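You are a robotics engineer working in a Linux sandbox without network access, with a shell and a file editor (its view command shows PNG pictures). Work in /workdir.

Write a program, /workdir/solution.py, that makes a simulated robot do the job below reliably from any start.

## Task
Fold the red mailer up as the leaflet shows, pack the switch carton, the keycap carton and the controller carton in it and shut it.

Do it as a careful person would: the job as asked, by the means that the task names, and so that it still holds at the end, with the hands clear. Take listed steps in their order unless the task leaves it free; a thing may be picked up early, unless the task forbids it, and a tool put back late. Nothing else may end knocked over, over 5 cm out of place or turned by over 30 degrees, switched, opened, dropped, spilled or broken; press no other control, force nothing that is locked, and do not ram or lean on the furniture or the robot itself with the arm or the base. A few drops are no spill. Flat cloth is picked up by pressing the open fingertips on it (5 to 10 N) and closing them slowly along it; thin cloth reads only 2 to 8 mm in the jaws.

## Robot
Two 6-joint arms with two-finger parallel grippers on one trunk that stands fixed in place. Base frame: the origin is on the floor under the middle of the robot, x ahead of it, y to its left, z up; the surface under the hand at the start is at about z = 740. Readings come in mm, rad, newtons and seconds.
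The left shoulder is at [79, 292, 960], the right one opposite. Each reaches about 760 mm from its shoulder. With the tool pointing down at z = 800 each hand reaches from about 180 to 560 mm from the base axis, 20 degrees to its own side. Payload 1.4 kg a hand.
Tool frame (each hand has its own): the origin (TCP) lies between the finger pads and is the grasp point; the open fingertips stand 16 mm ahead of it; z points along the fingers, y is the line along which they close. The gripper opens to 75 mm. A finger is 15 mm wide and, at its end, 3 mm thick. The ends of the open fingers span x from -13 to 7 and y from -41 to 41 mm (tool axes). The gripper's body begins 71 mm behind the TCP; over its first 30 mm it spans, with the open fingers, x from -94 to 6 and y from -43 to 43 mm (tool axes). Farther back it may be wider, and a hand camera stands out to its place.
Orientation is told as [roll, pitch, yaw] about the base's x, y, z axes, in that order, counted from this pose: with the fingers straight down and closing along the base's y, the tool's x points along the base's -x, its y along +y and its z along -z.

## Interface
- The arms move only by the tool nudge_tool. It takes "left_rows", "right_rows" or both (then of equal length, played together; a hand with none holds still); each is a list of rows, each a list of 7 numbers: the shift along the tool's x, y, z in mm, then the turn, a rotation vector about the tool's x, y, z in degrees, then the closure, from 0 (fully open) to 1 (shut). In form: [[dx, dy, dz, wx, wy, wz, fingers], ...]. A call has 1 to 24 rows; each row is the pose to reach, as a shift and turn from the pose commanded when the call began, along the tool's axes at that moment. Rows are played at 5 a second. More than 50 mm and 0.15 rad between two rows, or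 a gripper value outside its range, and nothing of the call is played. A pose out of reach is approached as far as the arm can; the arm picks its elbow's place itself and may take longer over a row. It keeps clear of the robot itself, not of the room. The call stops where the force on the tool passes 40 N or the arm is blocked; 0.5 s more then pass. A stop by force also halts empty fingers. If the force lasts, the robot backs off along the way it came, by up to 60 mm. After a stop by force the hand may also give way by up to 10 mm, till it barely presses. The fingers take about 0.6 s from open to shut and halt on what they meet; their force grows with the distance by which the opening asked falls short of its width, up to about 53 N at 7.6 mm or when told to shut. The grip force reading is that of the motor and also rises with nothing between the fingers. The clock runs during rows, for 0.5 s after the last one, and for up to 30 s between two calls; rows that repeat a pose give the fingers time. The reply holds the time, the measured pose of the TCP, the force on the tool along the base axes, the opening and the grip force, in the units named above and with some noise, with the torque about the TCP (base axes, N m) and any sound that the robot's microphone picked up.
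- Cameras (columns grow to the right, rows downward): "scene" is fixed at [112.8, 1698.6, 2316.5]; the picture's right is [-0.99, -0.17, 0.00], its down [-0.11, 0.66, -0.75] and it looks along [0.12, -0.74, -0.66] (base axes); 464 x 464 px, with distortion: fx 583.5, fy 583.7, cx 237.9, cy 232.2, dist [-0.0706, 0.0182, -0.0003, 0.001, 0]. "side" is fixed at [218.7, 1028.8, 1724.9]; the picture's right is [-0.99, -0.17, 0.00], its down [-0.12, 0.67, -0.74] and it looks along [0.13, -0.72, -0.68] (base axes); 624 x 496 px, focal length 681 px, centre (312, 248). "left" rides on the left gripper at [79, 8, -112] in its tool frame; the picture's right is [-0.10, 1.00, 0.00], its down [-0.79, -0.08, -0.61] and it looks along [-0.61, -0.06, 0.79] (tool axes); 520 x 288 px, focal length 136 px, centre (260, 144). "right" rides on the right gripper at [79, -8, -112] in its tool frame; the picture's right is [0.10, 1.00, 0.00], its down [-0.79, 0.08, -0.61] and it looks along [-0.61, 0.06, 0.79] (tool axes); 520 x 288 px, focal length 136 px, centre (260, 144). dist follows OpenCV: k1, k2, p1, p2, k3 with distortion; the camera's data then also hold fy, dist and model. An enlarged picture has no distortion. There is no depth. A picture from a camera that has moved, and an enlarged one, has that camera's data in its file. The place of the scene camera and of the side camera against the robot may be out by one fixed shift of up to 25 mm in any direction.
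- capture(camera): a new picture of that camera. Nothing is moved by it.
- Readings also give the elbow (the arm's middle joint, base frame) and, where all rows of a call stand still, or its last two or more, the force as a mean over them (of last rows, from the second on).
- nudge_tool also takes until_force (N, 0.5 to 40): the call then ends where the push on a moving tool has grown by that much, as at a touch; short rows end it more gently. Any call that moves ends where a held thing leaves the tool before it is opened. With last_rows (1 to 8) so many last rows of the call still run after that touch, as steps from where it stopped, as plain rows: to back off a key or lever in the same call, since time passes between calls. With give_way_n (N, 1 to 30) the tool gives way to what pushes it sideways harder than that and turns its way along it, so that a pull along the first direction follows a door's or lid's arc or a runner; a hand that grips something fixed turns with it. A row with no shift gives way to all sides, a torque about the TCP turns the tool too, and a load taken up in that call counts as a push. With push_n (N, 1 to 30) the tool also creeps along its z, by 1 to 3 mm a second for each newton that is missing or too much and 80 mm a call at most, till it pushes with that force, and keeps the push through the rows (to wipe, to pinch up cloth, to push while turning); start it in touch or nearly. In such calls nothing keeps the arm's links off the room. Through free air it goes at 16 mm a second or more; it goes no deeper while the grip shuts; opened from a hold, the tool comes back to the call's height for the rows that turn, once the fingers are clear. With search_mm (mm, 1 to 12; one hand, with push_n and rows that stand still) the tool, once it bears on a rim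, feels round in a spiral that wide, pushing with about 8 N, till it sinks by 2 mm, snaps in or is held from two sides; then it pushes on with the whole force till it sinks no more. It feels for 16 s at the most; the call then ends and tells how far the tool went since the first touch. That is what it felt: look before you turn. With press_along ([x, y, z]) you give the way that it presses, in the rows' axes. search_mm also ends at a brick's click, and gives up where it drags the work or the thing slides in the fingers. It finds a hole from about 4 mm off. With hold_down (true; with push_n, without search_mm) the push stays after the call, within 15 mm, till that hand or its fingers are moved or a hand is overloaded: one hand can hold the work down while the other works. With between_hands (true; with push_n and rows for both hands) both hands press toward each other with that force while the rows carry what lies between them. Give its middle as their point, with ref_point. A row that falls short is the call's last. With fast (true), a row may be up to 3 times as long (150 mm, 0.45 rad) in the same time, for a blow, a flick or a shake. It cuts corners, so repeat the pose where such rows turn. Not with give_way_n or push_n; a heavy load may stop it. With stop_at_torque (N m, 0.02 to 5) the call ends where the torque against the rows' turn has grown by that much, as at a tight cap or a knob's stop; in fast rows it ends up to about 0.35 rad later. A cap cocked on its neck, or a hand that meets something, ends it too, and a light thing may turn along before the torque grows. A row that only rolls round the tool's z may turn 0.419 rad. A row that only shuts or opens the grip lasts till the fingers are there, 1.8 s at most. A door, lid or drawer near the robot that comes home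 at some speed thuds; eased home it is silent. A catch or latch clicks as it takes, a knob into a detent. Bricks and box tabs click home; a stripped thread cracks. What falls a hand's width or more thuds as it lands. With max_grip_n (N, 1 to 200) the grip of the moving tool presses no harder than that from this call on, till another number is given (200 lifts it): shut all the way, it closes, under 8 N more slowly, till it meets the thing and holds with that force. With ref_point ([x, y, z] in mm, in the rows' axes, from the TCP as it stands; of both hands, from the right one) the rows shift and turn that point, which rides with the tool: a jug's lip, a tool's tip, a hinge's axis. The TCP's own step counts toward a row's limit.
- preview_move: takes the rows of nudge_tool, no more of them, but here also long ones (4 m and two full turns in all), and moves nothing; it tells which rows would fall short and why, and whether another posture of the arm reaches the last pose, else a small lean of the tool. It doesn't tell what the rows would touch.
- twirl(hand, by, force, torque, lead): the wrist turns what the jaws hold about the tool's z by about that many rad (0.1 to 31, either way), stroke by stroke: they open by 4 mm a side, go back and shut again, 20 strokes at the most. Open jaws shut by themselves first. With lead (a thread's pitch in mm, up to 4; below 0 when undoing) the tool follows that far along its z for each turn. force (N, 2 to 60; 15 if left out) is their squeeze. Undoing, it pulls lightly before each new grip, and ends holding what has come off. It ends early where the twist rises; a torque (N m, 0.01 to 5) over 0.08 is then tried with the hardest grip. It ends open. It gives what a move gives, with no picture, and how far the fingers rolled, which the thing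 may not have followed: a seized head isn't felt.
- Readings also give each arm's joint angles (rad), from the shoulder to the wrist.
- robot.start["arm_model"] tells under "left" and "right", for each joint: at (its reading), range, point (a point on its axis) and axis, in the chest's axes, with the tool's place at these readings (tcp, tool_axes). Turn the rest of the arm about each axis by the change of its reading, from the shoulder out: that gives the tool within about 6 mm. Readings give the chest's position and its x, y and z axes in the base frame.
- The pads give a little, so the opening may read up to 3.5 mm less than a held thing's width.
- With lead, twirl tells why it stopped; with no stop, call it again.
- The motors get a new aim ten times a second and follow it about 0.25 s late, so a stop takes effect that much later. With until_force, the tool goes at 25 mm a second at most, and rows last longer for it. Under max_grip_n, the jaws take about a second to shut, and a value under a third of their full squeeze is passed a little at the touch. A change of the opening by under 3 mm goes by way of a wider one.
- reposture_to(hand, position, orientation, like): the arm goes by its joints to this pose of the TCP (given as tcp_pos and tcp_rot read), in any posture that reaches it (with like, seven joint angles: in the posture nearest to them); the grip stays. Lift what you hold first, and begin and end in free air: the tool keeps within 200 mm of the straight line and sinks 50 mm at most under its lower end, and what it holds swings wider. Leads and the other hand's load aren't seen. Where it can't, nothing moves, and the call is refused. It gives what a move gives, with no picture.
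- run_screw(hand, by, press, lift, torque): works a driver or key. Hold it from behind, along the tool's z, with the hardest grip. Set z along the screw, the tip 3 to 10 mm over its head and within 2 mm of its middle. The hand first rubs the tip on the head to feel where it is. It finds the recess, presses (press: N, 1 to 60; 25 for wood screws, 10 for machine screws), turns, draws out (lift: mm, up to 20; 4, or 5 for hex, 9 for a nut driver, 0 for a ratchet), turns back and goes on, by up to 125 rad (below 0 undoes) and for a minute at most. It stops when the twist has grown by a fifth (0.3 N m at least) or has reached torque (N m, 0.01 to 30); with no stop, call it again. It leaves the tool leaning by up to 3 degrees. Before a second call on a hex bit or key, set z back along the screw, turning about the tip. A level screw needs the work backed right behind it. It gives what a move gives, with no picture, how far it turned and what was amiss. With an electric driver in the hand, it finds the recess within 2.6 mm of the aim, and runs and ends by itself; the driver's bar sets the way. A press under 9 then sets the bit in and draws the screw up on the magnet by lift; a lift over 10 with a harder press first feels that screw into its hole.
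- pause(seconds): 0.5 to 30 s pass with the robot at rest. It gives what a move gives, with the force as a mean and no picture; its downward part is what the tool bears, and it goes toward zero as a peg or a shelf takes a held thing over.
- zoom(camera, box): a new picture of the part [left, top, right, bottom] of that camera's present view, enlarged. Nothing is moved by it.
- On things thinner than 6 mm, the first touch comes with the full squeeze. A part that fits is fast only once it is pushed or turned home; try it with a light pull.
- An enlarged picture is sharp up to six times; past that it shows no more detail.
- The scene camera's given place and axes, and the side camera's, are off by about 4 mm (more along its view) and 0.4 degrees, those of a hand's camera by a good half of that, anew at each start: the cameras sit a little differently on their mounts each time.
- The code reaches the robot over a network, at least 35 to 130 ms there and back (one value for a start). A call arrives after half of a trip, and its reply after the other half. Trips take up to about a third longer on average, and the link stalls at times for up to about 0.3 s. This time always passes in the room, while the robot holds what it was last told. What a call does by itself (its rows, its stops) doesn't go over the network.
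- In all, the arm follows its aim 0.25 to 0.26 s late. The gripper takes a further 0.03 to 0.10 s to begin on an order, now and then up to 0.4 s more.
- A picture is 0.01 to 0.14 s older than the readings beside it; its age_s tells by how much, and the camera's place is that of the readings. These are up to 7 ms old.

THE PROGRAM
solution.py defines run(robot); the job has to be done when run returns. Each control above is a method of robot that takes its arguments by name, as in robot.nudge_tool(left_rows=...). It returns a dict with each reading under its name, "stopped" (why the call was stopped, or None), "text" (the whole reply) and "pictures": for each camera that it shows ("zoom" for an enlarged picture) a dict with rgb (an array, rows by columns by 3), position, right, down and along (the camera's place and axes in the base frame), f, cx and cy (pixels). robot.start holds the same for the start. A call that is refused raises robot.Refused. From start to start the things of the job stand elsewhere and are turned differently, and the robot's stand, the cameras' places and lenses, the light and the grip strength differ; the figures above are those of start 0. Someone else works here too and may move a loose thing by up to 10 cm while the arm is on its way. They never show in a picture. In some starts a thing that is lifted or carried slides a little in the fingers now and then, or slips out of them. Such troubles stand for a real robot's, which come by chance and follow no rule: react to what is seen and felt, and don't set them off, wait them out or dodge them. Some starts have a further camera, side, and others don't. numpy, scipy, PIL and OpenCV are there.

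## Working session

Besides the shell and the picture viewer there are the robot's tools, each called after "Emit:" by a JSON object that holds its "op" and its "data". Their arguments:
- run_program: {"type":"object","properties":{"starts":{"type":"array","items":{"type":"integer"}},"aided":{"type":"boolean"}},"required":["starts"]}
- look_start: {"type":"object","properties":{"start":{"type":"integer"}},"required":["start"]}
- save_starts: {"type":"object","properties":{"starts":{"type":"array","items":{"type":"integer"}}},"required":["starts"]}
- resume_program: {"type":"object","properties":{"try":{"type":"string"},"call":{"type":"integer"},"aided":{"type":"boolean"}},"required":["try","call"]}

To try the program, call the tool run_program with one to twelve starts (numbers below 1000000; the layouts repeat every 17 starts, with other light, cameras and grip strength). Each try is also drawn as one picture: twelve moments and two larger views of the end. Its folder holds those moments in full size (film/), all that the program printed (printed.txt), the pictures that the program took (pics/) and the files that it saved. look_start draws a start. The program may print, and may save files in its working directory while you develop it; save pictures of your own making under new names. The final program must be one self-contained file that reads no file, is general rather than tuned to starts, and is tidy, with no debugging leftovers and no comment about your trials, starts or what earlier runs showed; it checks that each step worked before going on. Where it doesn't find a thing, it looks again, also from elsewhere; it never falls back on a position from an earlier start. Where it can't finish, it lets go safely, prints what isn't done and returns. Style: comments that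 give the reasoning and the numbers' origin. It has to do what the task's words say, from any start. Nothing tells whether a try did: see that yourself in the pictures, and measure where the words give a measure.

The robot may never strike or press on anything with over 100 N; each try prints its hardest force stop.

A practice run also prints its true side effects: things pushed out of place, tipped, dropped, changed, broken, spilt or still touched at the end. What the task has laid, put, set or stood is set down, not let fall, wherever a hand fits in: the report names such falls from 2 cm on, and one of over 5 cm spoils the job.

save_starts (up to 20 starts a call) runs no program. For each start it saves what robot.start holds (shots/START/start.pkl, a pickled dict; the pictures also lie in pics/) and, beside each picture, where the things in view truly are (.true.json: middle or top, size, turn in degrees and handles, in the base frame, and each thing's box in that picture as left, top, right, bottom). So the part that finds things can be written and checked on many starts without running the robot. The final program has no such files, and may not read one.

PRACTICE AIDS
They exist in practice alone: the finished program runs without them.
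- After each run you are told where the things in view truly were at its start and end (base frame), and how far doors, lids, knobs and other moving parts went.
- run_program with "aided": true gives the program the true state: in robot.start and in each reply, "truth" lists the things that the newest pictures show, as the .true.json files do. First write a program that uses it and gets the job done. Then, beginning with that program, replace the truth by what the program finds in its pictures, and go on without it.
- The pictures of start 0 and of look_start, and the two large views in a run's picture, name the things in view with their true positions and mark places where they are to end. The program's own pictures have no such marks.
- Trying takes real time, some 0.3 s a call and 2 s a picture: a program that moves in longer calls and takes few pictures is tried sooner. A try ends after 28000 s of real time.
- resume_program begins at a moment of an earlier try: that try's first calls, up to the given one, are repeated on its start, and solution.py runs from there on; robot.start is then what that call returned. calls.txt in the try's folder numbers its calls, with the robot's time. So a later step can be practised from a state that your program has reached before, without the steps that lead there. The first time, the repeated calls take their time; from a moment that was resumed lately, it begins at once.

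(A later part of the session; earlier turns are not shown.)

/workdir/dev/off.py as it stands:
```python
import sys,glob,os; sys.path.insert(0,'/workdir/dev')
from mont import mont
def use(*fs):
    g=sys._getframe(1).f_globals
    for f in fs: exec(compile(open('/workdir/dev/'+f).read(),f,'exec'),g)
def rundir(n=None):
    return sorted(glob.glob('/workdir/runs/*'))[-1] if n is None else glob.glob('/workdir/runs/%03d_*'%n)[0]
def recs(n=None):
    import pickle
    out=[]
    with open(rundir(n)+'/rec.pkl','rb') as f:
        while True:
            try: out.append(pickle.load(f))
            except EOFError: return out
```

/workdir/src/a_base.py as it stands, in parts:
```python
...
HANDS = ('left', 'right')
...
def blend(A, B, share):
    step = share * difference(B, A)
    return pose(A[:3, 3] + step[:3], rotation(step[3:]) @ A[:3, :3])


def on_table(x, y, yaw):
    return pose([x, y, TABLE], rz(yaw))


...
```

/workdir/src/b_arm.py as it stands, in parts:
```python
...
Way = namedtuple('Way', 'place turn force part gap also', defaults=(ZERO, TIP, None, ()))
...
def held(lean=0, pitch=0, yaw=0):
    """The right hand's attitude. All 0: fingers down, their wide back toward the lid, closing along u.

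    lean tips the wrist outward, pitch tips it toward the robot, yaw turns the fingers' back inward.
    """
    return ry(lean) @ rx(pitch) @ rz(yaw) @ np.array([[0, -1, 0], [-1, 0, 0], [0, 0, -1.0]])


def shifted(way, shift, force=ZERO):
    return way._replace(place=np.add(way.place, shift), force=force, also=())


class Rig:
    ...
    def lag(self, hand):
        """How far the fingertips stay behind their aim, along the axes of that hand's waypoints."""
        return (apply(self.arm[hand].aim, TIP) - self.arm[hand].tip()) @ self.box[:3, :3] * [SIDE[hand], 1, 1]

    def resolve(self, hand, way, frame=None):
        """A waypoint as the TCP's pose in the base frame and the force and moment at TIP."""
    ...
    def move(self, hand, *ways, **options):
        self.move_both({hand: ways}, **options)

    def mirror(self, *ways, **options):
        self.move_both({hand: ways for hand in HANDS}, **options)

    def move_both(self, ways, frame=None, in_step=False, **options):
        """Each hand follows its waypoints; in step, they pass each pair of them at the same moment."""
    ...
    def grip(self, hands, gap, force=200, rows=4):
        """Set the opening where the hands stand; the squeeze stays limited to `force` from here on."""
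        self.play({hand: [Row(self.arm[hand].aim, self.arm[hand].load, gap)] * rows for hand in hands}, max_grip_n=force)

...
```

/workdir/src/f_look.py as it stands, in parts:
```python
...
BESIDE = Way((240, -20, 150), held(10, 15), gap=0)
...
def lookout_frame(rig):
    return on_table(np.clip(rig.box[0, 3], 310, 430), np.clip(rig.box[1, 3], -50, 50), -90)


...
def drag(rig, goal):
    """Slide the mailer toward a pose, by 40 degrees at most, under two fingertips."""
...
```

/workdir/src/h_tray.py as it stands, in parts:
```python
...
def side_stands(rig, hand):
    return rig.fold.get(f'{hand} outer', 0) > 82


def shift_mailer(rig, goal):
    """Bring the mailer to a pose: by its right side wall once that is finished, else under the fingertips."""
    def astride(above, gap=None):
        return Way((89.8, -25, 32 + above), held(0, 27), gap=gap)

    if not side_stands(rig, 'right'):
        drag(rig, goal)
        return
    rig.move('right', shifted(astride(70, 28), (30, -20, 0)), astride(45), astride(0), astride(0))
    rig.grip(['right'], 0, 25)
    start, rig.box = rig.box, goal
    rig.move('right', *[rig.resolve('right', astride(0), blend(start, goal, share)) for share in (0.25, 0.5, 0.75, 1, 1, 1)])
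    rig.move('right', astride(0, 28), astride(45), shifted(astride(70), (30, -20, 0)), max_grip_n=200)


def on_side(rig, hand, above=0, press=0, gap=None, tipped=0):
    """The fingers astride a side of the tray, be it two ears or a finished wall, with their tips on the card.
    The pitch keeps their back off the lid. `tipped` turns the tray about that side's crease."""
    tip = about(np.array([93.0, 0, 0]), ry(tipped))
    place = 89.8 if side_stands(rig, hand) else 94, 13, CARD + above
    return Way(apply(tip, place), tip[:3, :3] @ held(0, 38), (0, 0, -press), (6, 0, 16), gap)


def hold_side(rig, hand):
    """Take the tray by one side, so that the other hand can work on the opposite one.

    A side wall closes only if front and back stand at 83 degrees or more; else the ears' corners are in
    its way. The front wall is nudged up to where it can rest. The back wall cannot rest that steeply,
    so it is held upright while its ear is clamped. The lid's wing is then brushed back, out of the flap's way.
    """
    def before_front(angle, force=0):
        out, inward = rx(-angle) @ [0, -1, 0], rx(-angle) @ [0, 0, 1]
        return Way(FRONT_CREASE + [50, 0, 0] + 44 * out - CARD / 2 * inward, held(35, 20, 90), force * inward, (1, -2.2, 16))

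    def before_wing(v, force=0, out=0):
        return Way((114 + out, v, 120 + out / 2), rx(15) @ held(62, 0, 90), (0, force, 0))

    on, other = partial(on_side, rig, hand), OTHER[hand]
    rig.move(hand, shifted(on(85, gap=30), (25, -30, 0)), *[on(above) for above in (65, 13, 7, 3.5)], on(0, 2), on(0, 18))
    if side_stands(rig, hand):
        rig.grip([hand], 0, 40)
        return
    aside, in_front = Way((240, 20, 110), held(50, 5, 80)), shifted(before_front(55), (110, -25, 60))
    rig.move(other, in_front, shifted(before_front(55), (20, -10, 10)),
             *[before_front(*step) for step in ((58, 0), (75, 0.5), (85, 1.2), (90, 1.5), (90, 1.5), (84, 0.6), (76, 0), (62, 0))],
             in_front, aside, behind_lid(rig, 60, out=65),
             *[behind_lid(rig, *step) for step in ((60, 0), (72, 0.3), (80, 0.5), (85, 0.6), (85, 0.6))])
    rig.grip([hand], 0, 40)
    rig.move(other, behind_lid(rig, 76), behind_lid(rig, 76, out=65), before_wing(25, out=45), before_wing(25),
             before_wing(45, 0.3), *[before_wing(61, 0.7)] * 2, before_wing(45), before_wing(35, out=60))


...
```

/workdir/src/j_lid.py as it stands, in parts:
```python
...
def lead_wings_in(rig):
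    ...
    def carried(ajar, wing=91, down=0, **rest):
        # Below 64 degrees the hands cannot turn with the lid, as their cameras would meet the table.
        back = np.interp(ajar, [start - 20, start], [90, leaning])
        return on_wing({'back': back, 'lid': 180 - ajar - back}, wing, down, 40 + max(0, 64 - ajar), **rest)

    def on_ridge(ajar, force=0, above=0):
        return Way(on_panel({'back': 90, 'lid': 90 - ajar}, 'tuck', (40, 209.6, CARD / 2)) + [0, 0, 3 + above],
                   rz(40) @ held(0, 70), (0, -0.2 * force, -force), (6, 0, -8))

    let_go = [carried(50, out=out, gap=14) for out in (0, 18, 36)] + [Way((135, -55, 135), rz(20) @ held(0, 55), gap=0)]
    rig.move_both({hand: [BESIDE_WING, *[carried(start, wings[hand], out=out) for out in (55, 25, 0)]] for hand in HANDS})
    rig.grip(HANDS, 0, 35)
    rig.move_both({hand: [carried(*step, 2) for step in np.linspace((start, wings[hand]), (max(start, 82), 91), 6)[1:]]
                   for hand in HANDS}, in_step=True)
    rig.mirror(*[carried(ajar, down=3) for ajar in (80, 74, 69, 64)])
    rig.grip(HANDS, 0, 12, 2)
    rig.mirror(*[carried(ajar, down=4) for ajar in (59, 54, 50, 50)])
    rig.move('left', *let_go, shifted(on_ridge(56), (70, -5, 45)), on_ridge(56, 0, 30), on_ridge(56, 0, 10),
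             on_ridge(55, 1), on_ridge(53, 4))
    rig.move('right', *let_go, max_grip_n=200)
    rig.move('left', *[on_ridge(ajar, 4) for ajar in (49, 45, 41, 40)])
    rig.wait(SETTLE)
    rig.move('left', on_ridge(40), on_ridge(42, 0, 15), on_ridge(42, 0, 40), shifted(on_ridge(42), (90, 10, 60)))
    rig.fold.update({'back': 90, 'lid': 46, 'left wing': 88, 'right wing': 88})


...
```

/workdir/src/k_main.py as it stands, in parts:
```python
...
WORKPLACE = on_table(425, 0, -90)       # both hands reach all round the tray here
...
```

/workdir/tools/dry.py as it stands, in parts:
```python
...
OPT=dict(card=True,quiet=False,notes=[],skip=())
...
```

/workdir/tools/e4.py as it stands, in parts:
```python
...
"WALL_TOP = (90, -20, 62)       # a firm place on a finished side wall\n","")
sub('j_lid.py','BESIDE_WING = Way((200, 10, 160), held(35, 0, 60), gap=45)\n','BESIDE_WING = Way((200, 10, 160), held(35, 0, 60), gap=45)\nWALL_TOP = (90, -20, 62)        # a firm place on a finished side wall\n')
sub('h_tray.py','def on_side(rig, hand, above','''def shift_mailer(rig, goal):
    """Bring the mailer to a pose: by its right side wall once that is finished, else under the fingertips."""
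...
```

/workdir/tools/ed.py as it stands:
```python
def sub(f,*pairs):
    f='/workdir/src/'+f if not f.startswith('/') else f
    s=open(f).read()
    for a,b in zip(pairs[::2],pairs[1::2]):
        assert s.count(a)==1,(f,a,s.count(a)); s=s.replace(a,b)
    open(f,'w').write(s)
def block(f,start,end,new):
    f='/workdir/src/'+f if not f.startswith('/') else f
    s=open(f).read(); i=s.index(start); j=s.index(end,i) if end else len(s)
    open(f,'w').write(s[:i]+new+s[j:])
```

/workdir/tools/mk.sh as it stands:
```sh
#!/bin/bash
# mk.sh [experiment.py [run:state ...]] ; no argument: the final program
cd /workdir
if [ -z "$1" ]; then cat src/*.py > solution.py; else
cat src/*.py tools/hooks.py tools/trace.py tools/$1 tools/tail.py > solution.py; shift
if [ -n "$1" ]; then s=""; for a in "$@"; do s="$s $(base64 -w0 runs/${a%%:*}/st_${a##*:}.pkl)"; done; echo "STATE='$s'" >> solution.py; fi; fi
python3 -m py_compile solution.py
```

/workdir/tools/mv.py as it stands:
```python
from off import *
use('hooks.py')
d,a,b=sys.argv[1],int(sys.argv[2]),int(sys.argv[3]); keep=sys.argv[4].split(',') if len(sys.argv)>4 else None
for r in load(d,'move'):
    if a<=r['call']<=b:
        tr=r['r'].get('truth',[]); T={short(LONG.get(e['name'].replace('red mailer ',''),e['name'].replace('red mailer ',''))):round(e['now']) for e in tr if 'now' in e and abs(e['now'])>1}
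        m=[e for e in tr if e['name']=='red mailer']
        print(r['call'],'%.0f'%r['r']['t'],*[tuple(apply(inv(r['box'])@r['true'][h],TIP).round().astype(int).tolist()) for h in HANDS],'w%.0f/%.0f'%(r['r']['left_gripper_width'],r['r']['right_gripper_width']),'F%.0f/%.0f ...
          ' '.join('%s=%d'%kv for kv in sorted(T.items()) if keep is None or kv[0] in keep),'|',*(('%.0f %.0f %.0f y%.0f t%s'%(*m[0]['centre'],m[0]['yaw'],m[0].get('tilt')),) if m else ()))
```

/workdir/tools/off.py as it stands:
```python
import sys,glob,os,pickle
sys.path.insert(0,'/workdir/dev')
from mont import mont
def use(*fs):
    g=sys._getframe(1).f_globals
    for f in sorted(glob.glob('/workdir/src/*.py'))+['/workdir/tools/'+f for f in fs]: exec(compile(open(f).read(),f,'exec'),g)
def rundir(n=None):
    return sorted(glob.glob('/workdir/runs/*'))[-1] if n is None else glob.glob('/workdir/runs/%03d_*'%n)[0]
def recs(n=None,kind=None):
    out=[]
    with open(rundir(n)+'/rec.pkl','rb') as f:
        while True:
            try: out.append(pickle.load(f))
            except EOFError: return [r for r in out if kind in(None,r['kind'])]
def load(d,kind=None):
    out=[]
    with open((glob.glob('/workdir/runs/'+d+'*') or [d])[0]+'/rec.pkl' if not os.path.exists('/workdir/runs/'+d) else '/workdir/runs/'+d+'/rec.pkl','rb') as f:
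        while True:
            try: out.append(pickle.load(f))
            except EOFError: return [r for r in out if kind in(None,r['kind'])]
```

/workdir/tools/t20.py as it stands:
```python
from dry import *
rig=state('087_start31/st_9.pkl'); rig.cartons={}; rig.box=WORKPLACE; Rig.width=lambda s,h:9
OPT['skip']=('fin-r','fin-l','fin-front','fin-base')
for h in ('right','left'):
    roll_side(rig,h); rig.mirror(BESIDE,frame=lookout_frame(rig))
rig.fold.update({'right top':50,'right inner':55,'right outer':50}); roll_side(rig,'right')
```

```bash
cd /workdir/tools; cat > e_tmp.py <<'E'
from ed import *
block('h_tray.py',"def shift_mailer","def on_side","")
sub('h_tray.py',"def hold_side(rig, hand):",'''def shift_mailer(rig, goal):
    """Bring the mailer to a pose: under the fingertips while its flaps lie flat, later by the finished right
    wall (above the cartons) or, if that has sprung open, by both left ears."""
    def astride(above, gap=None):
        return on_side(rig, hand, 6 + above, gap=gap) if hand == 'left' else Way((89.8, -30, 32 + above), held(0, 17), gap=gap)

    if rig.fold.get('right outer', 0) < 20:
        drag(rig, goal)
        return
    hand = 'right' if side_stands(rig, 'right') else 'left'
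    rig.move(hand, shifted(astride(75, 28), (30, -20, 0)), astride(60), astride(0), astride(0))
    rig.grip([hand], 0, 25)
    start, rig.box = rig.box, goal
    rig.move(hand, *[rig.resolve(hand, astride(0), blend(start, goal, share)) for share in (0.25, 0.5, 0.75, 1, 1, 1)])
    rig.move(hand, astride(0, 28), astride(60), shifted(astride(75), (30, -20, 0)), max_grip_n=200)


def hold_side(rig, hand):''')
E
python3 e_tmp.py; cat >> t20.py <<'E'
print('shift'); OPT['skip']=('fin-r','fin-lf','fin-lb','fin-base')
for f in ({}, {'right outer':50}):
  rig.fold.update(f)
  for b in((445,25,-85),(335,-30,-100),(520,40,-80),(425,95,-75),(425,-100,-105)):
    print(b); rig.box=on_table(*b); rig.mirror(BESIDE,frame=lookout_frame(rig)); OPT['card']=False
    try: shift_mailer(rig,WORKPLACE); rig.mirror(BESIDE,frame=lookout_frame(rig))
    except Trouble as e: print(e)
E
python3 t20.py | sed -n '/shift$/,$p' | cut -c1-200
```

```text
shift
(445, 25, -85)
(335, -30, -100)
   shift_mailer:174 [10 rows] CMD r.cam-shelf 9@8
   shift_mailer:175 [4 rows] CMD r.cam-shelf 9@2
(520, 40, -80)
(425, 95, -75)
(425, -100, -105)
(445, 25, -85)
(335, -30, -100)
(520, 40, -80)
(425, 95, -75)
(425, -100, -105)
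```

```bash
cd /workdir; python3 tools/mv.py 087_start17 305 331 back,lid,lw,rw,tuck | cut -c1-140; echo; python3 tools/mv.py 087_start26 290 302 back,lid,lw,rw,tuck| cut -c1-140; grep "^look" runs/087_start17/log.txt | tail -4 | cut -c1-100
```

```text
306 607 (-119, 57, 119) (119, 57, 118) w45/45 F1/0 rw=-1 | 435 -9 741 y-89 t0
307 610 (-119, 56, 116) (118, 55, 114) w2/2 F1/-1 rw=-1 | 435 -9 742 y-89 t0
308 614 (-82, 16, 117) (85, 18, 115) w2/2 F2/-0 lw=90 rw=90 tuck=49 | 435 -9 742 y-90 t0
309 616 (-81, -10, 94) (84, -10, 91) w2/2 F4/2 lw=91 rw=88 | 434 -9 742 y-91 t0
310 617 (-81, -10, 94) (84, -10, 91) w3/3 F4/2 lw=91 rw=88 | 434 -9 741 y-91 t0
311 618 (-79, -13, 88) (82, -14, 86) w3/3 F6/6 lw=92 rw=89 | 433 -10 741 y-91 t0
312 623 (-23, 12, 147) (82, -14, 86) w0/3 F6/4 lid=28 lw=82 rw=89 tuck=48 | 434 -10 741 y-91 t0
313 625 (-23, 12, 147) (135, -56, 135) w0/0 F8/-1 back=91 lid=28 lw=82 rw=84 tuck=48 | 434 -10 741 y-91 t0
314 626 (-22, 8, 148) (135, -56, 135) w0/0 F6/-0 back=91 lid=28 lw=82 rw=84 tuck=48 | 432 -10 742 y-91 t0
316 633 (-116, 5, 185) (135, -56, 135) w0/0 F-3/0 lid=14 lw=51 rw=51 tuck=49 | 411 -7 741 y-84 t0
317 636 (-240, -14, 150) (240, -26, 150) w0/0 F1/1 lw=51 rw=51 | 411 -7 741 y-84 t0
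320 643 (-107, 8, 110) (107, 7, 109) w45/46 F-1/2 lw=51 rw=51 | 411 -7 741 y-84 t0
321 646 (-106, 9, 110) (106, 7, 110) w2/2 F0/0 lw=49 rw=49 | 411 -6 742 y-84 t0
322 648 (-82, 7, 115) (83, 7, 114) w2/2 F0/3 lid=8 lw=91 rw=90 | 411 -7 743 y-84 t2
323 650 (-82, -9, 98) (82, -9, 97) w2/2 F3/4 lw=91 rw=90 | 411 -7 741 y-84 t0
324 651 (-83, -9, 98) (83, -9, 96) w2/3 F4/3 lw=91 rw=90 | 411 -7 741 y-84 t0
325 652 (-80, -14, 89) (82, -13, 88) w3/3 F7/5 lw=92 rw=90 | 411 -7 741 y-84 t0
326 656 (-23, 11, 143) (82, -14, 86) w0/3 F4/4 lid=32 lw=85 rw=90 tuck=39 | 412 -7 741 y-84 t0
327 659 (-23, 11, 143) (136, -54, 136) w0/0 F5/-1 back=91 lid=32 lw=86 rw=86 tuck=40 | 412 -7 741 y-84 t0
328 660 (-24, -12, 118) (135, -54, 136) w0/0 F3/-0 lid=52 lw=88 rw=88 tuck=40 | 413 -8 741 y-84 t0
330 667 (-114, 6, 186) (135, -54, 136) w0/0 F-0/-1 lid=32 lw=86 rw=86 tuck=40 | 408 -7 741 y-82 t0
331 670 (-240, 12, 150) (235, -52, 149) w0/0 F0/-0 lw=86 rw=86 | 408 -7 741 y-82 t0

291 572 (-119, 56, 120) (119, 56, 119) w45/46 F1/1 rw=-1 | 436 -4 741 y-89 t0
292 575 (-119, 54, 118) (120, 54, 117) w2/2 F-0/2 lw=1 | 437 -4 742 y-90 t0
293 579 (-83, 17, 118) (82, 16, 116) w2/2 F0/1 lid=1 lw=90 rw=90 tuck=49 | 439 -4 741 y-89 t0
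294 581 (-82, -8, 96) (83, -9, 92) w2/2 F4/5 lw=91 rw=89 | 437 -5 741 y-90 t0
295 582 (-82, -8, 96) (82, -10, 93) w2/3 F2/2 lw=91 rw=89 | 437 -5 741 y-90 t0
296 583 (-80, -12, 90) (81, -14, 86) w2/3 F5/4 lw=92 rw=90 | 437 -5 741 y-90 t0
297 588 (-23, 11, 143) (81, -15, 84) w0/3 F5/3 lid=31 lw=86 rw=90 tuck=44 | 437 -5 741 y-90 t0
298 590 (-23, 11, 144) (135, -54, 136) w0/0 F7/-1 back=91 lid=32 lw=86 rw=86 tuck=44 | 437 -5 741 y-90 t0
299 592 (-23, -13, 118) (135, -54, 136) w0/0 F5/-1 lid=53 lw=88 rw=88 tuck=44 | 440 -7 741 y-91 t0
301 598 (-117, 6, 186) (134, -53, 136) w0/0 F0/-1 lid=37 lw=87 rw=87 tuck=44 | 437 -6 741 y-90 t0
302 601 (-240, -17, 151) (240, -23, 148) w0/0 F1/-1 lw=87 rw=87 | 437 -6 741 y-90 t0
look  c305 t601 [0.025] @427 -5 -89 err -8 4 0.4 | tuck=49/49? lt=77/88 li=4/91 lbe=82/89? rt=75/84 
look  c319 t636 [0.012] @402 -2 -83 err -9 5 1.4 | lid=17/14? tuck=47/49? lt=77/89 li=4/90 lbe=82/89
look  c333 t670 [0.007] @400 -2 -80 err -8 5 1.7 | lid=33/32? tuck=39/40? lt=77/89 li=4/90 lbe=82/89
look  c353 t703 [0.006] @401 -2 -80 err -7 3 2.2 | lid=99/91? tuck=84/88? lt=77/89 li=4/90 lbe=82/89
```

```bash
cd /workdir; grep -A22 "fold_tuck" runs/086*/log.txt | head -3; sed 's/ | .*//; s/ [lr][bfoti]e\?=[0-9]*//g; s/ front=[0-9]*//' runs/086*/log.txt | head -24; cat tools/t14.py
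```

```text
    273 l [118.2, 53.7, 117.5] off [-0.7, -0.9, -2.3] w 44.9 lw=-1 lid=1 rw=2
    273 r [118.0, 53.0, 118.8] off [-1.0, -2.0, -1.0] w 44.7 lw=-1 lid=1 rw=2
    275 l [119.1, 51.3, 114.9] off [0.1, -3.3, -4.9] w 2.0 lid=2 rw=2
    275 r [118.8, 53.2, 117.3] off [-0.2, -1.8, -2.5] w 2.1 lid=2 rw=2
    277 l [80.1, 15.3, 114.5] off [-1.6, -3.4, -4.9] w 2.1 lw=90 lid=2 rw=90 tuck=48
    277 r [84.2, 16.3, 116.1] off [2.6, -2.3, -3.3] w 2.1 lw=90 lid=2 rw=90 tuck=48
    279 l [81.6, -10.3, 91.9] off [-0.1, -2.5, -5.9] w 2.1 lw=90 lid=25 rw=91
    279 r [81.3, -8.2, 95.1] off [-0.4, -0.4, -2.8] w 2.1 lw=90 lid=25 rw=91
    281 l [81.3, -10.1, 92.7] off [-0.4, -2.3, -5.1] w 2.8 lw=90 lid=25 rw=91
    281 r [81.8, -8.1, 94.7] off [0.2, -0.3, -3.1] w 2.7 lw=90 lid=25 rw=91
    283 l [80.2, -13.3, 86.5] off [-1.4, 1.9, 4.1] w 2.8 lw=91 lid=29 rw=92
    283 r [79.2, -11.7, 89.1] off [-2.5, 3.4, 6.7] w 2.8 lw=91 lid=29 rw=92
    285 l [24.9, 12.9, 145.0] off [0.5, 2.8, 6.0] w 0.1 back=91 lw=85 lid=30 rw=91 tuck=42
    287 r [134.9, -54.7, 134.6] off [-0.1, 0.3, -0.4] w 0.0 back=91 lw=85 lid=30 rw=85 tuck=42
    289 l [22.9, -13.0, 116.8] off [-1.5, -6.8, -6.7] w 0.1 lw=88 lid=54 rw=88 tuck=42
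    292 l [115.6, 8.8, 184.1] off [1.2, 2.8, -2.0] w 0.1 lw=87 lid=38 rw=87 tuck=42
lead_wings_in  c292 t582 
look  c295 t586 [0.003] @441 -2 -90 err -0 -1 -1.0
   = st 16 call 293
    297 l [2.2, -23.6, 167.2] off [-1.2, -0.7, -0.8] w 62.4 back=91 lw=87 lid=38 rw=87 tuck=42
    297 r [92.7, -19.5, 58.5] off [4.2, -4.4, -5.4] w 0.0 back=91 lw=87 lid=38 rw=87 tuck=42
    299 l [2.3, -23.0, 134.9] off [-1.1, -0.1, -0.1] w 62.4 back=91 lw=87 lid=38 rw=87 tuck=44
    301 l [2.2, -25.9, 127.8] off [-1.0, -0.9, 1.6] w 59.8 back=91 lw=88 lid=41 rw=87 tuck=56
    303 l [4.0, -24.9, 118.1] off [-0.0, -1.2, 0.5] w 56.9 lw=88 lid=44 rw=88 tuck=68
from dry import *
rig=fake(3); OPT['cartons']=False
Rig.width=lambda s,h:s.arm[h].gap if s.arm[h].gap else 30
def lk(): rig.mirror(BESIDE,frame=lookout_frame(rig))
def do(f,*a):
    t=rig.reply['t']; print('==',f.__name__,*a)
    try: f(rig,*a)
    except Trouble as e: print('   TROUBLE',e)
    lk()
lk()
rig.fold={'front':77,'back':71,'right wing':5,**{f'{h} {e} ear':84 for h in HANDS for e in('front','back')}}
rig.fold.update({f"{h} {n}":a for h in HANDS for n,a in(("outer",90),("top",81),("inner",99),("front ear",90),("back ear",90))},front=84); F=dict(rig.fold,back=89,lid=-2)
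OPT['skip']=('fin','hands')
for x in (405,425,445):
    print('#####',x); rig.box=on_table(x,0,-90); rig.fold=dict(F); do(fold_tuck); do(lead_wings_in); do(shut_lid)
```

```bash
cd /workdir/tools; cat > e_tmp.py <<'E'
from ed import *
sub('j_lid.py',"""    rig.mirror(*[carried(ajar, down=4) for ajar in (59, 54, 50, 50)])
""","""    rig.mirror(*[carried(ajar, down=4) for ajar in (59, 54, 50, 50)])
    # The wings now turn in the pinch, against its friction. What is left of the way is made up for at 0.8 N a millimetre.
    rig.move_both({hand: [carried(49, down=4 + np.clip(-0.8 * rig.lag(hand)[2], 0, 5))] * 2 for hand in HANDS})
""","let_go = [carried(50, out=out, gap=14)","let_go = [carried(49, out=out, gap=14)")
E
python3 e_tmp.py; python3 t14.py | cut -c1-200; cd ..; tools/mk.sh full.py
```

```text
##### 405
== fold_tuck
== lead_wings_in
   lead_wings_in:69 [16 rows] LINKS m5/m5 24@15
== shut_lid
   shut_lid:111 [1 rows] l.rail-tuck 5@0
   shut_lid:111 [1 rows] l.rail-tuck 2@0
   shut_lid:111 [1 rows] l.rail-tuck 1@0
   shut_lid:113 [10 rows] l.rail-tuck -1@9, l.rail-lid -1@8
   shut_lid:115 [4 rows] l.rail-lid -1@1, l.rail-tuck -1@1
##### 425
== fold_tuck
== lead_wings_in
== shut_lid
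   shut_lid:111 [1 rows] l.rail-tuck 5@0
   shut_lid:111 [1 rows] l.rail-tuck 2@0
   shut_lid:111 [1 rows] l.rail-tuck 1@0
   shut_lid:113 [10 rows] l.rail-tuck -1@9, l.rail-lid -1@8
   shut_lid:115 [4 rows] l.rail-lid -1@1, l.rail-tuck -1@1
##### 445
== fold_tuck
== lead_wings_in
== shut_lid
   shut_lid:111 [1 rows] l.rail-tuck 5@0
   shut_lid:111 [1 rows] l.rail-tuck 2@0
   shut_lid:111 [1 rows] l.rail-tuck 1@0
   shut_lid:113 [10 rows] l.rail-tuck -1@9, l.rail-lid -1@8
   shut_lid:115 [4 rows] l.rail-lid -1@1, l.rail-tuck -1@1
```

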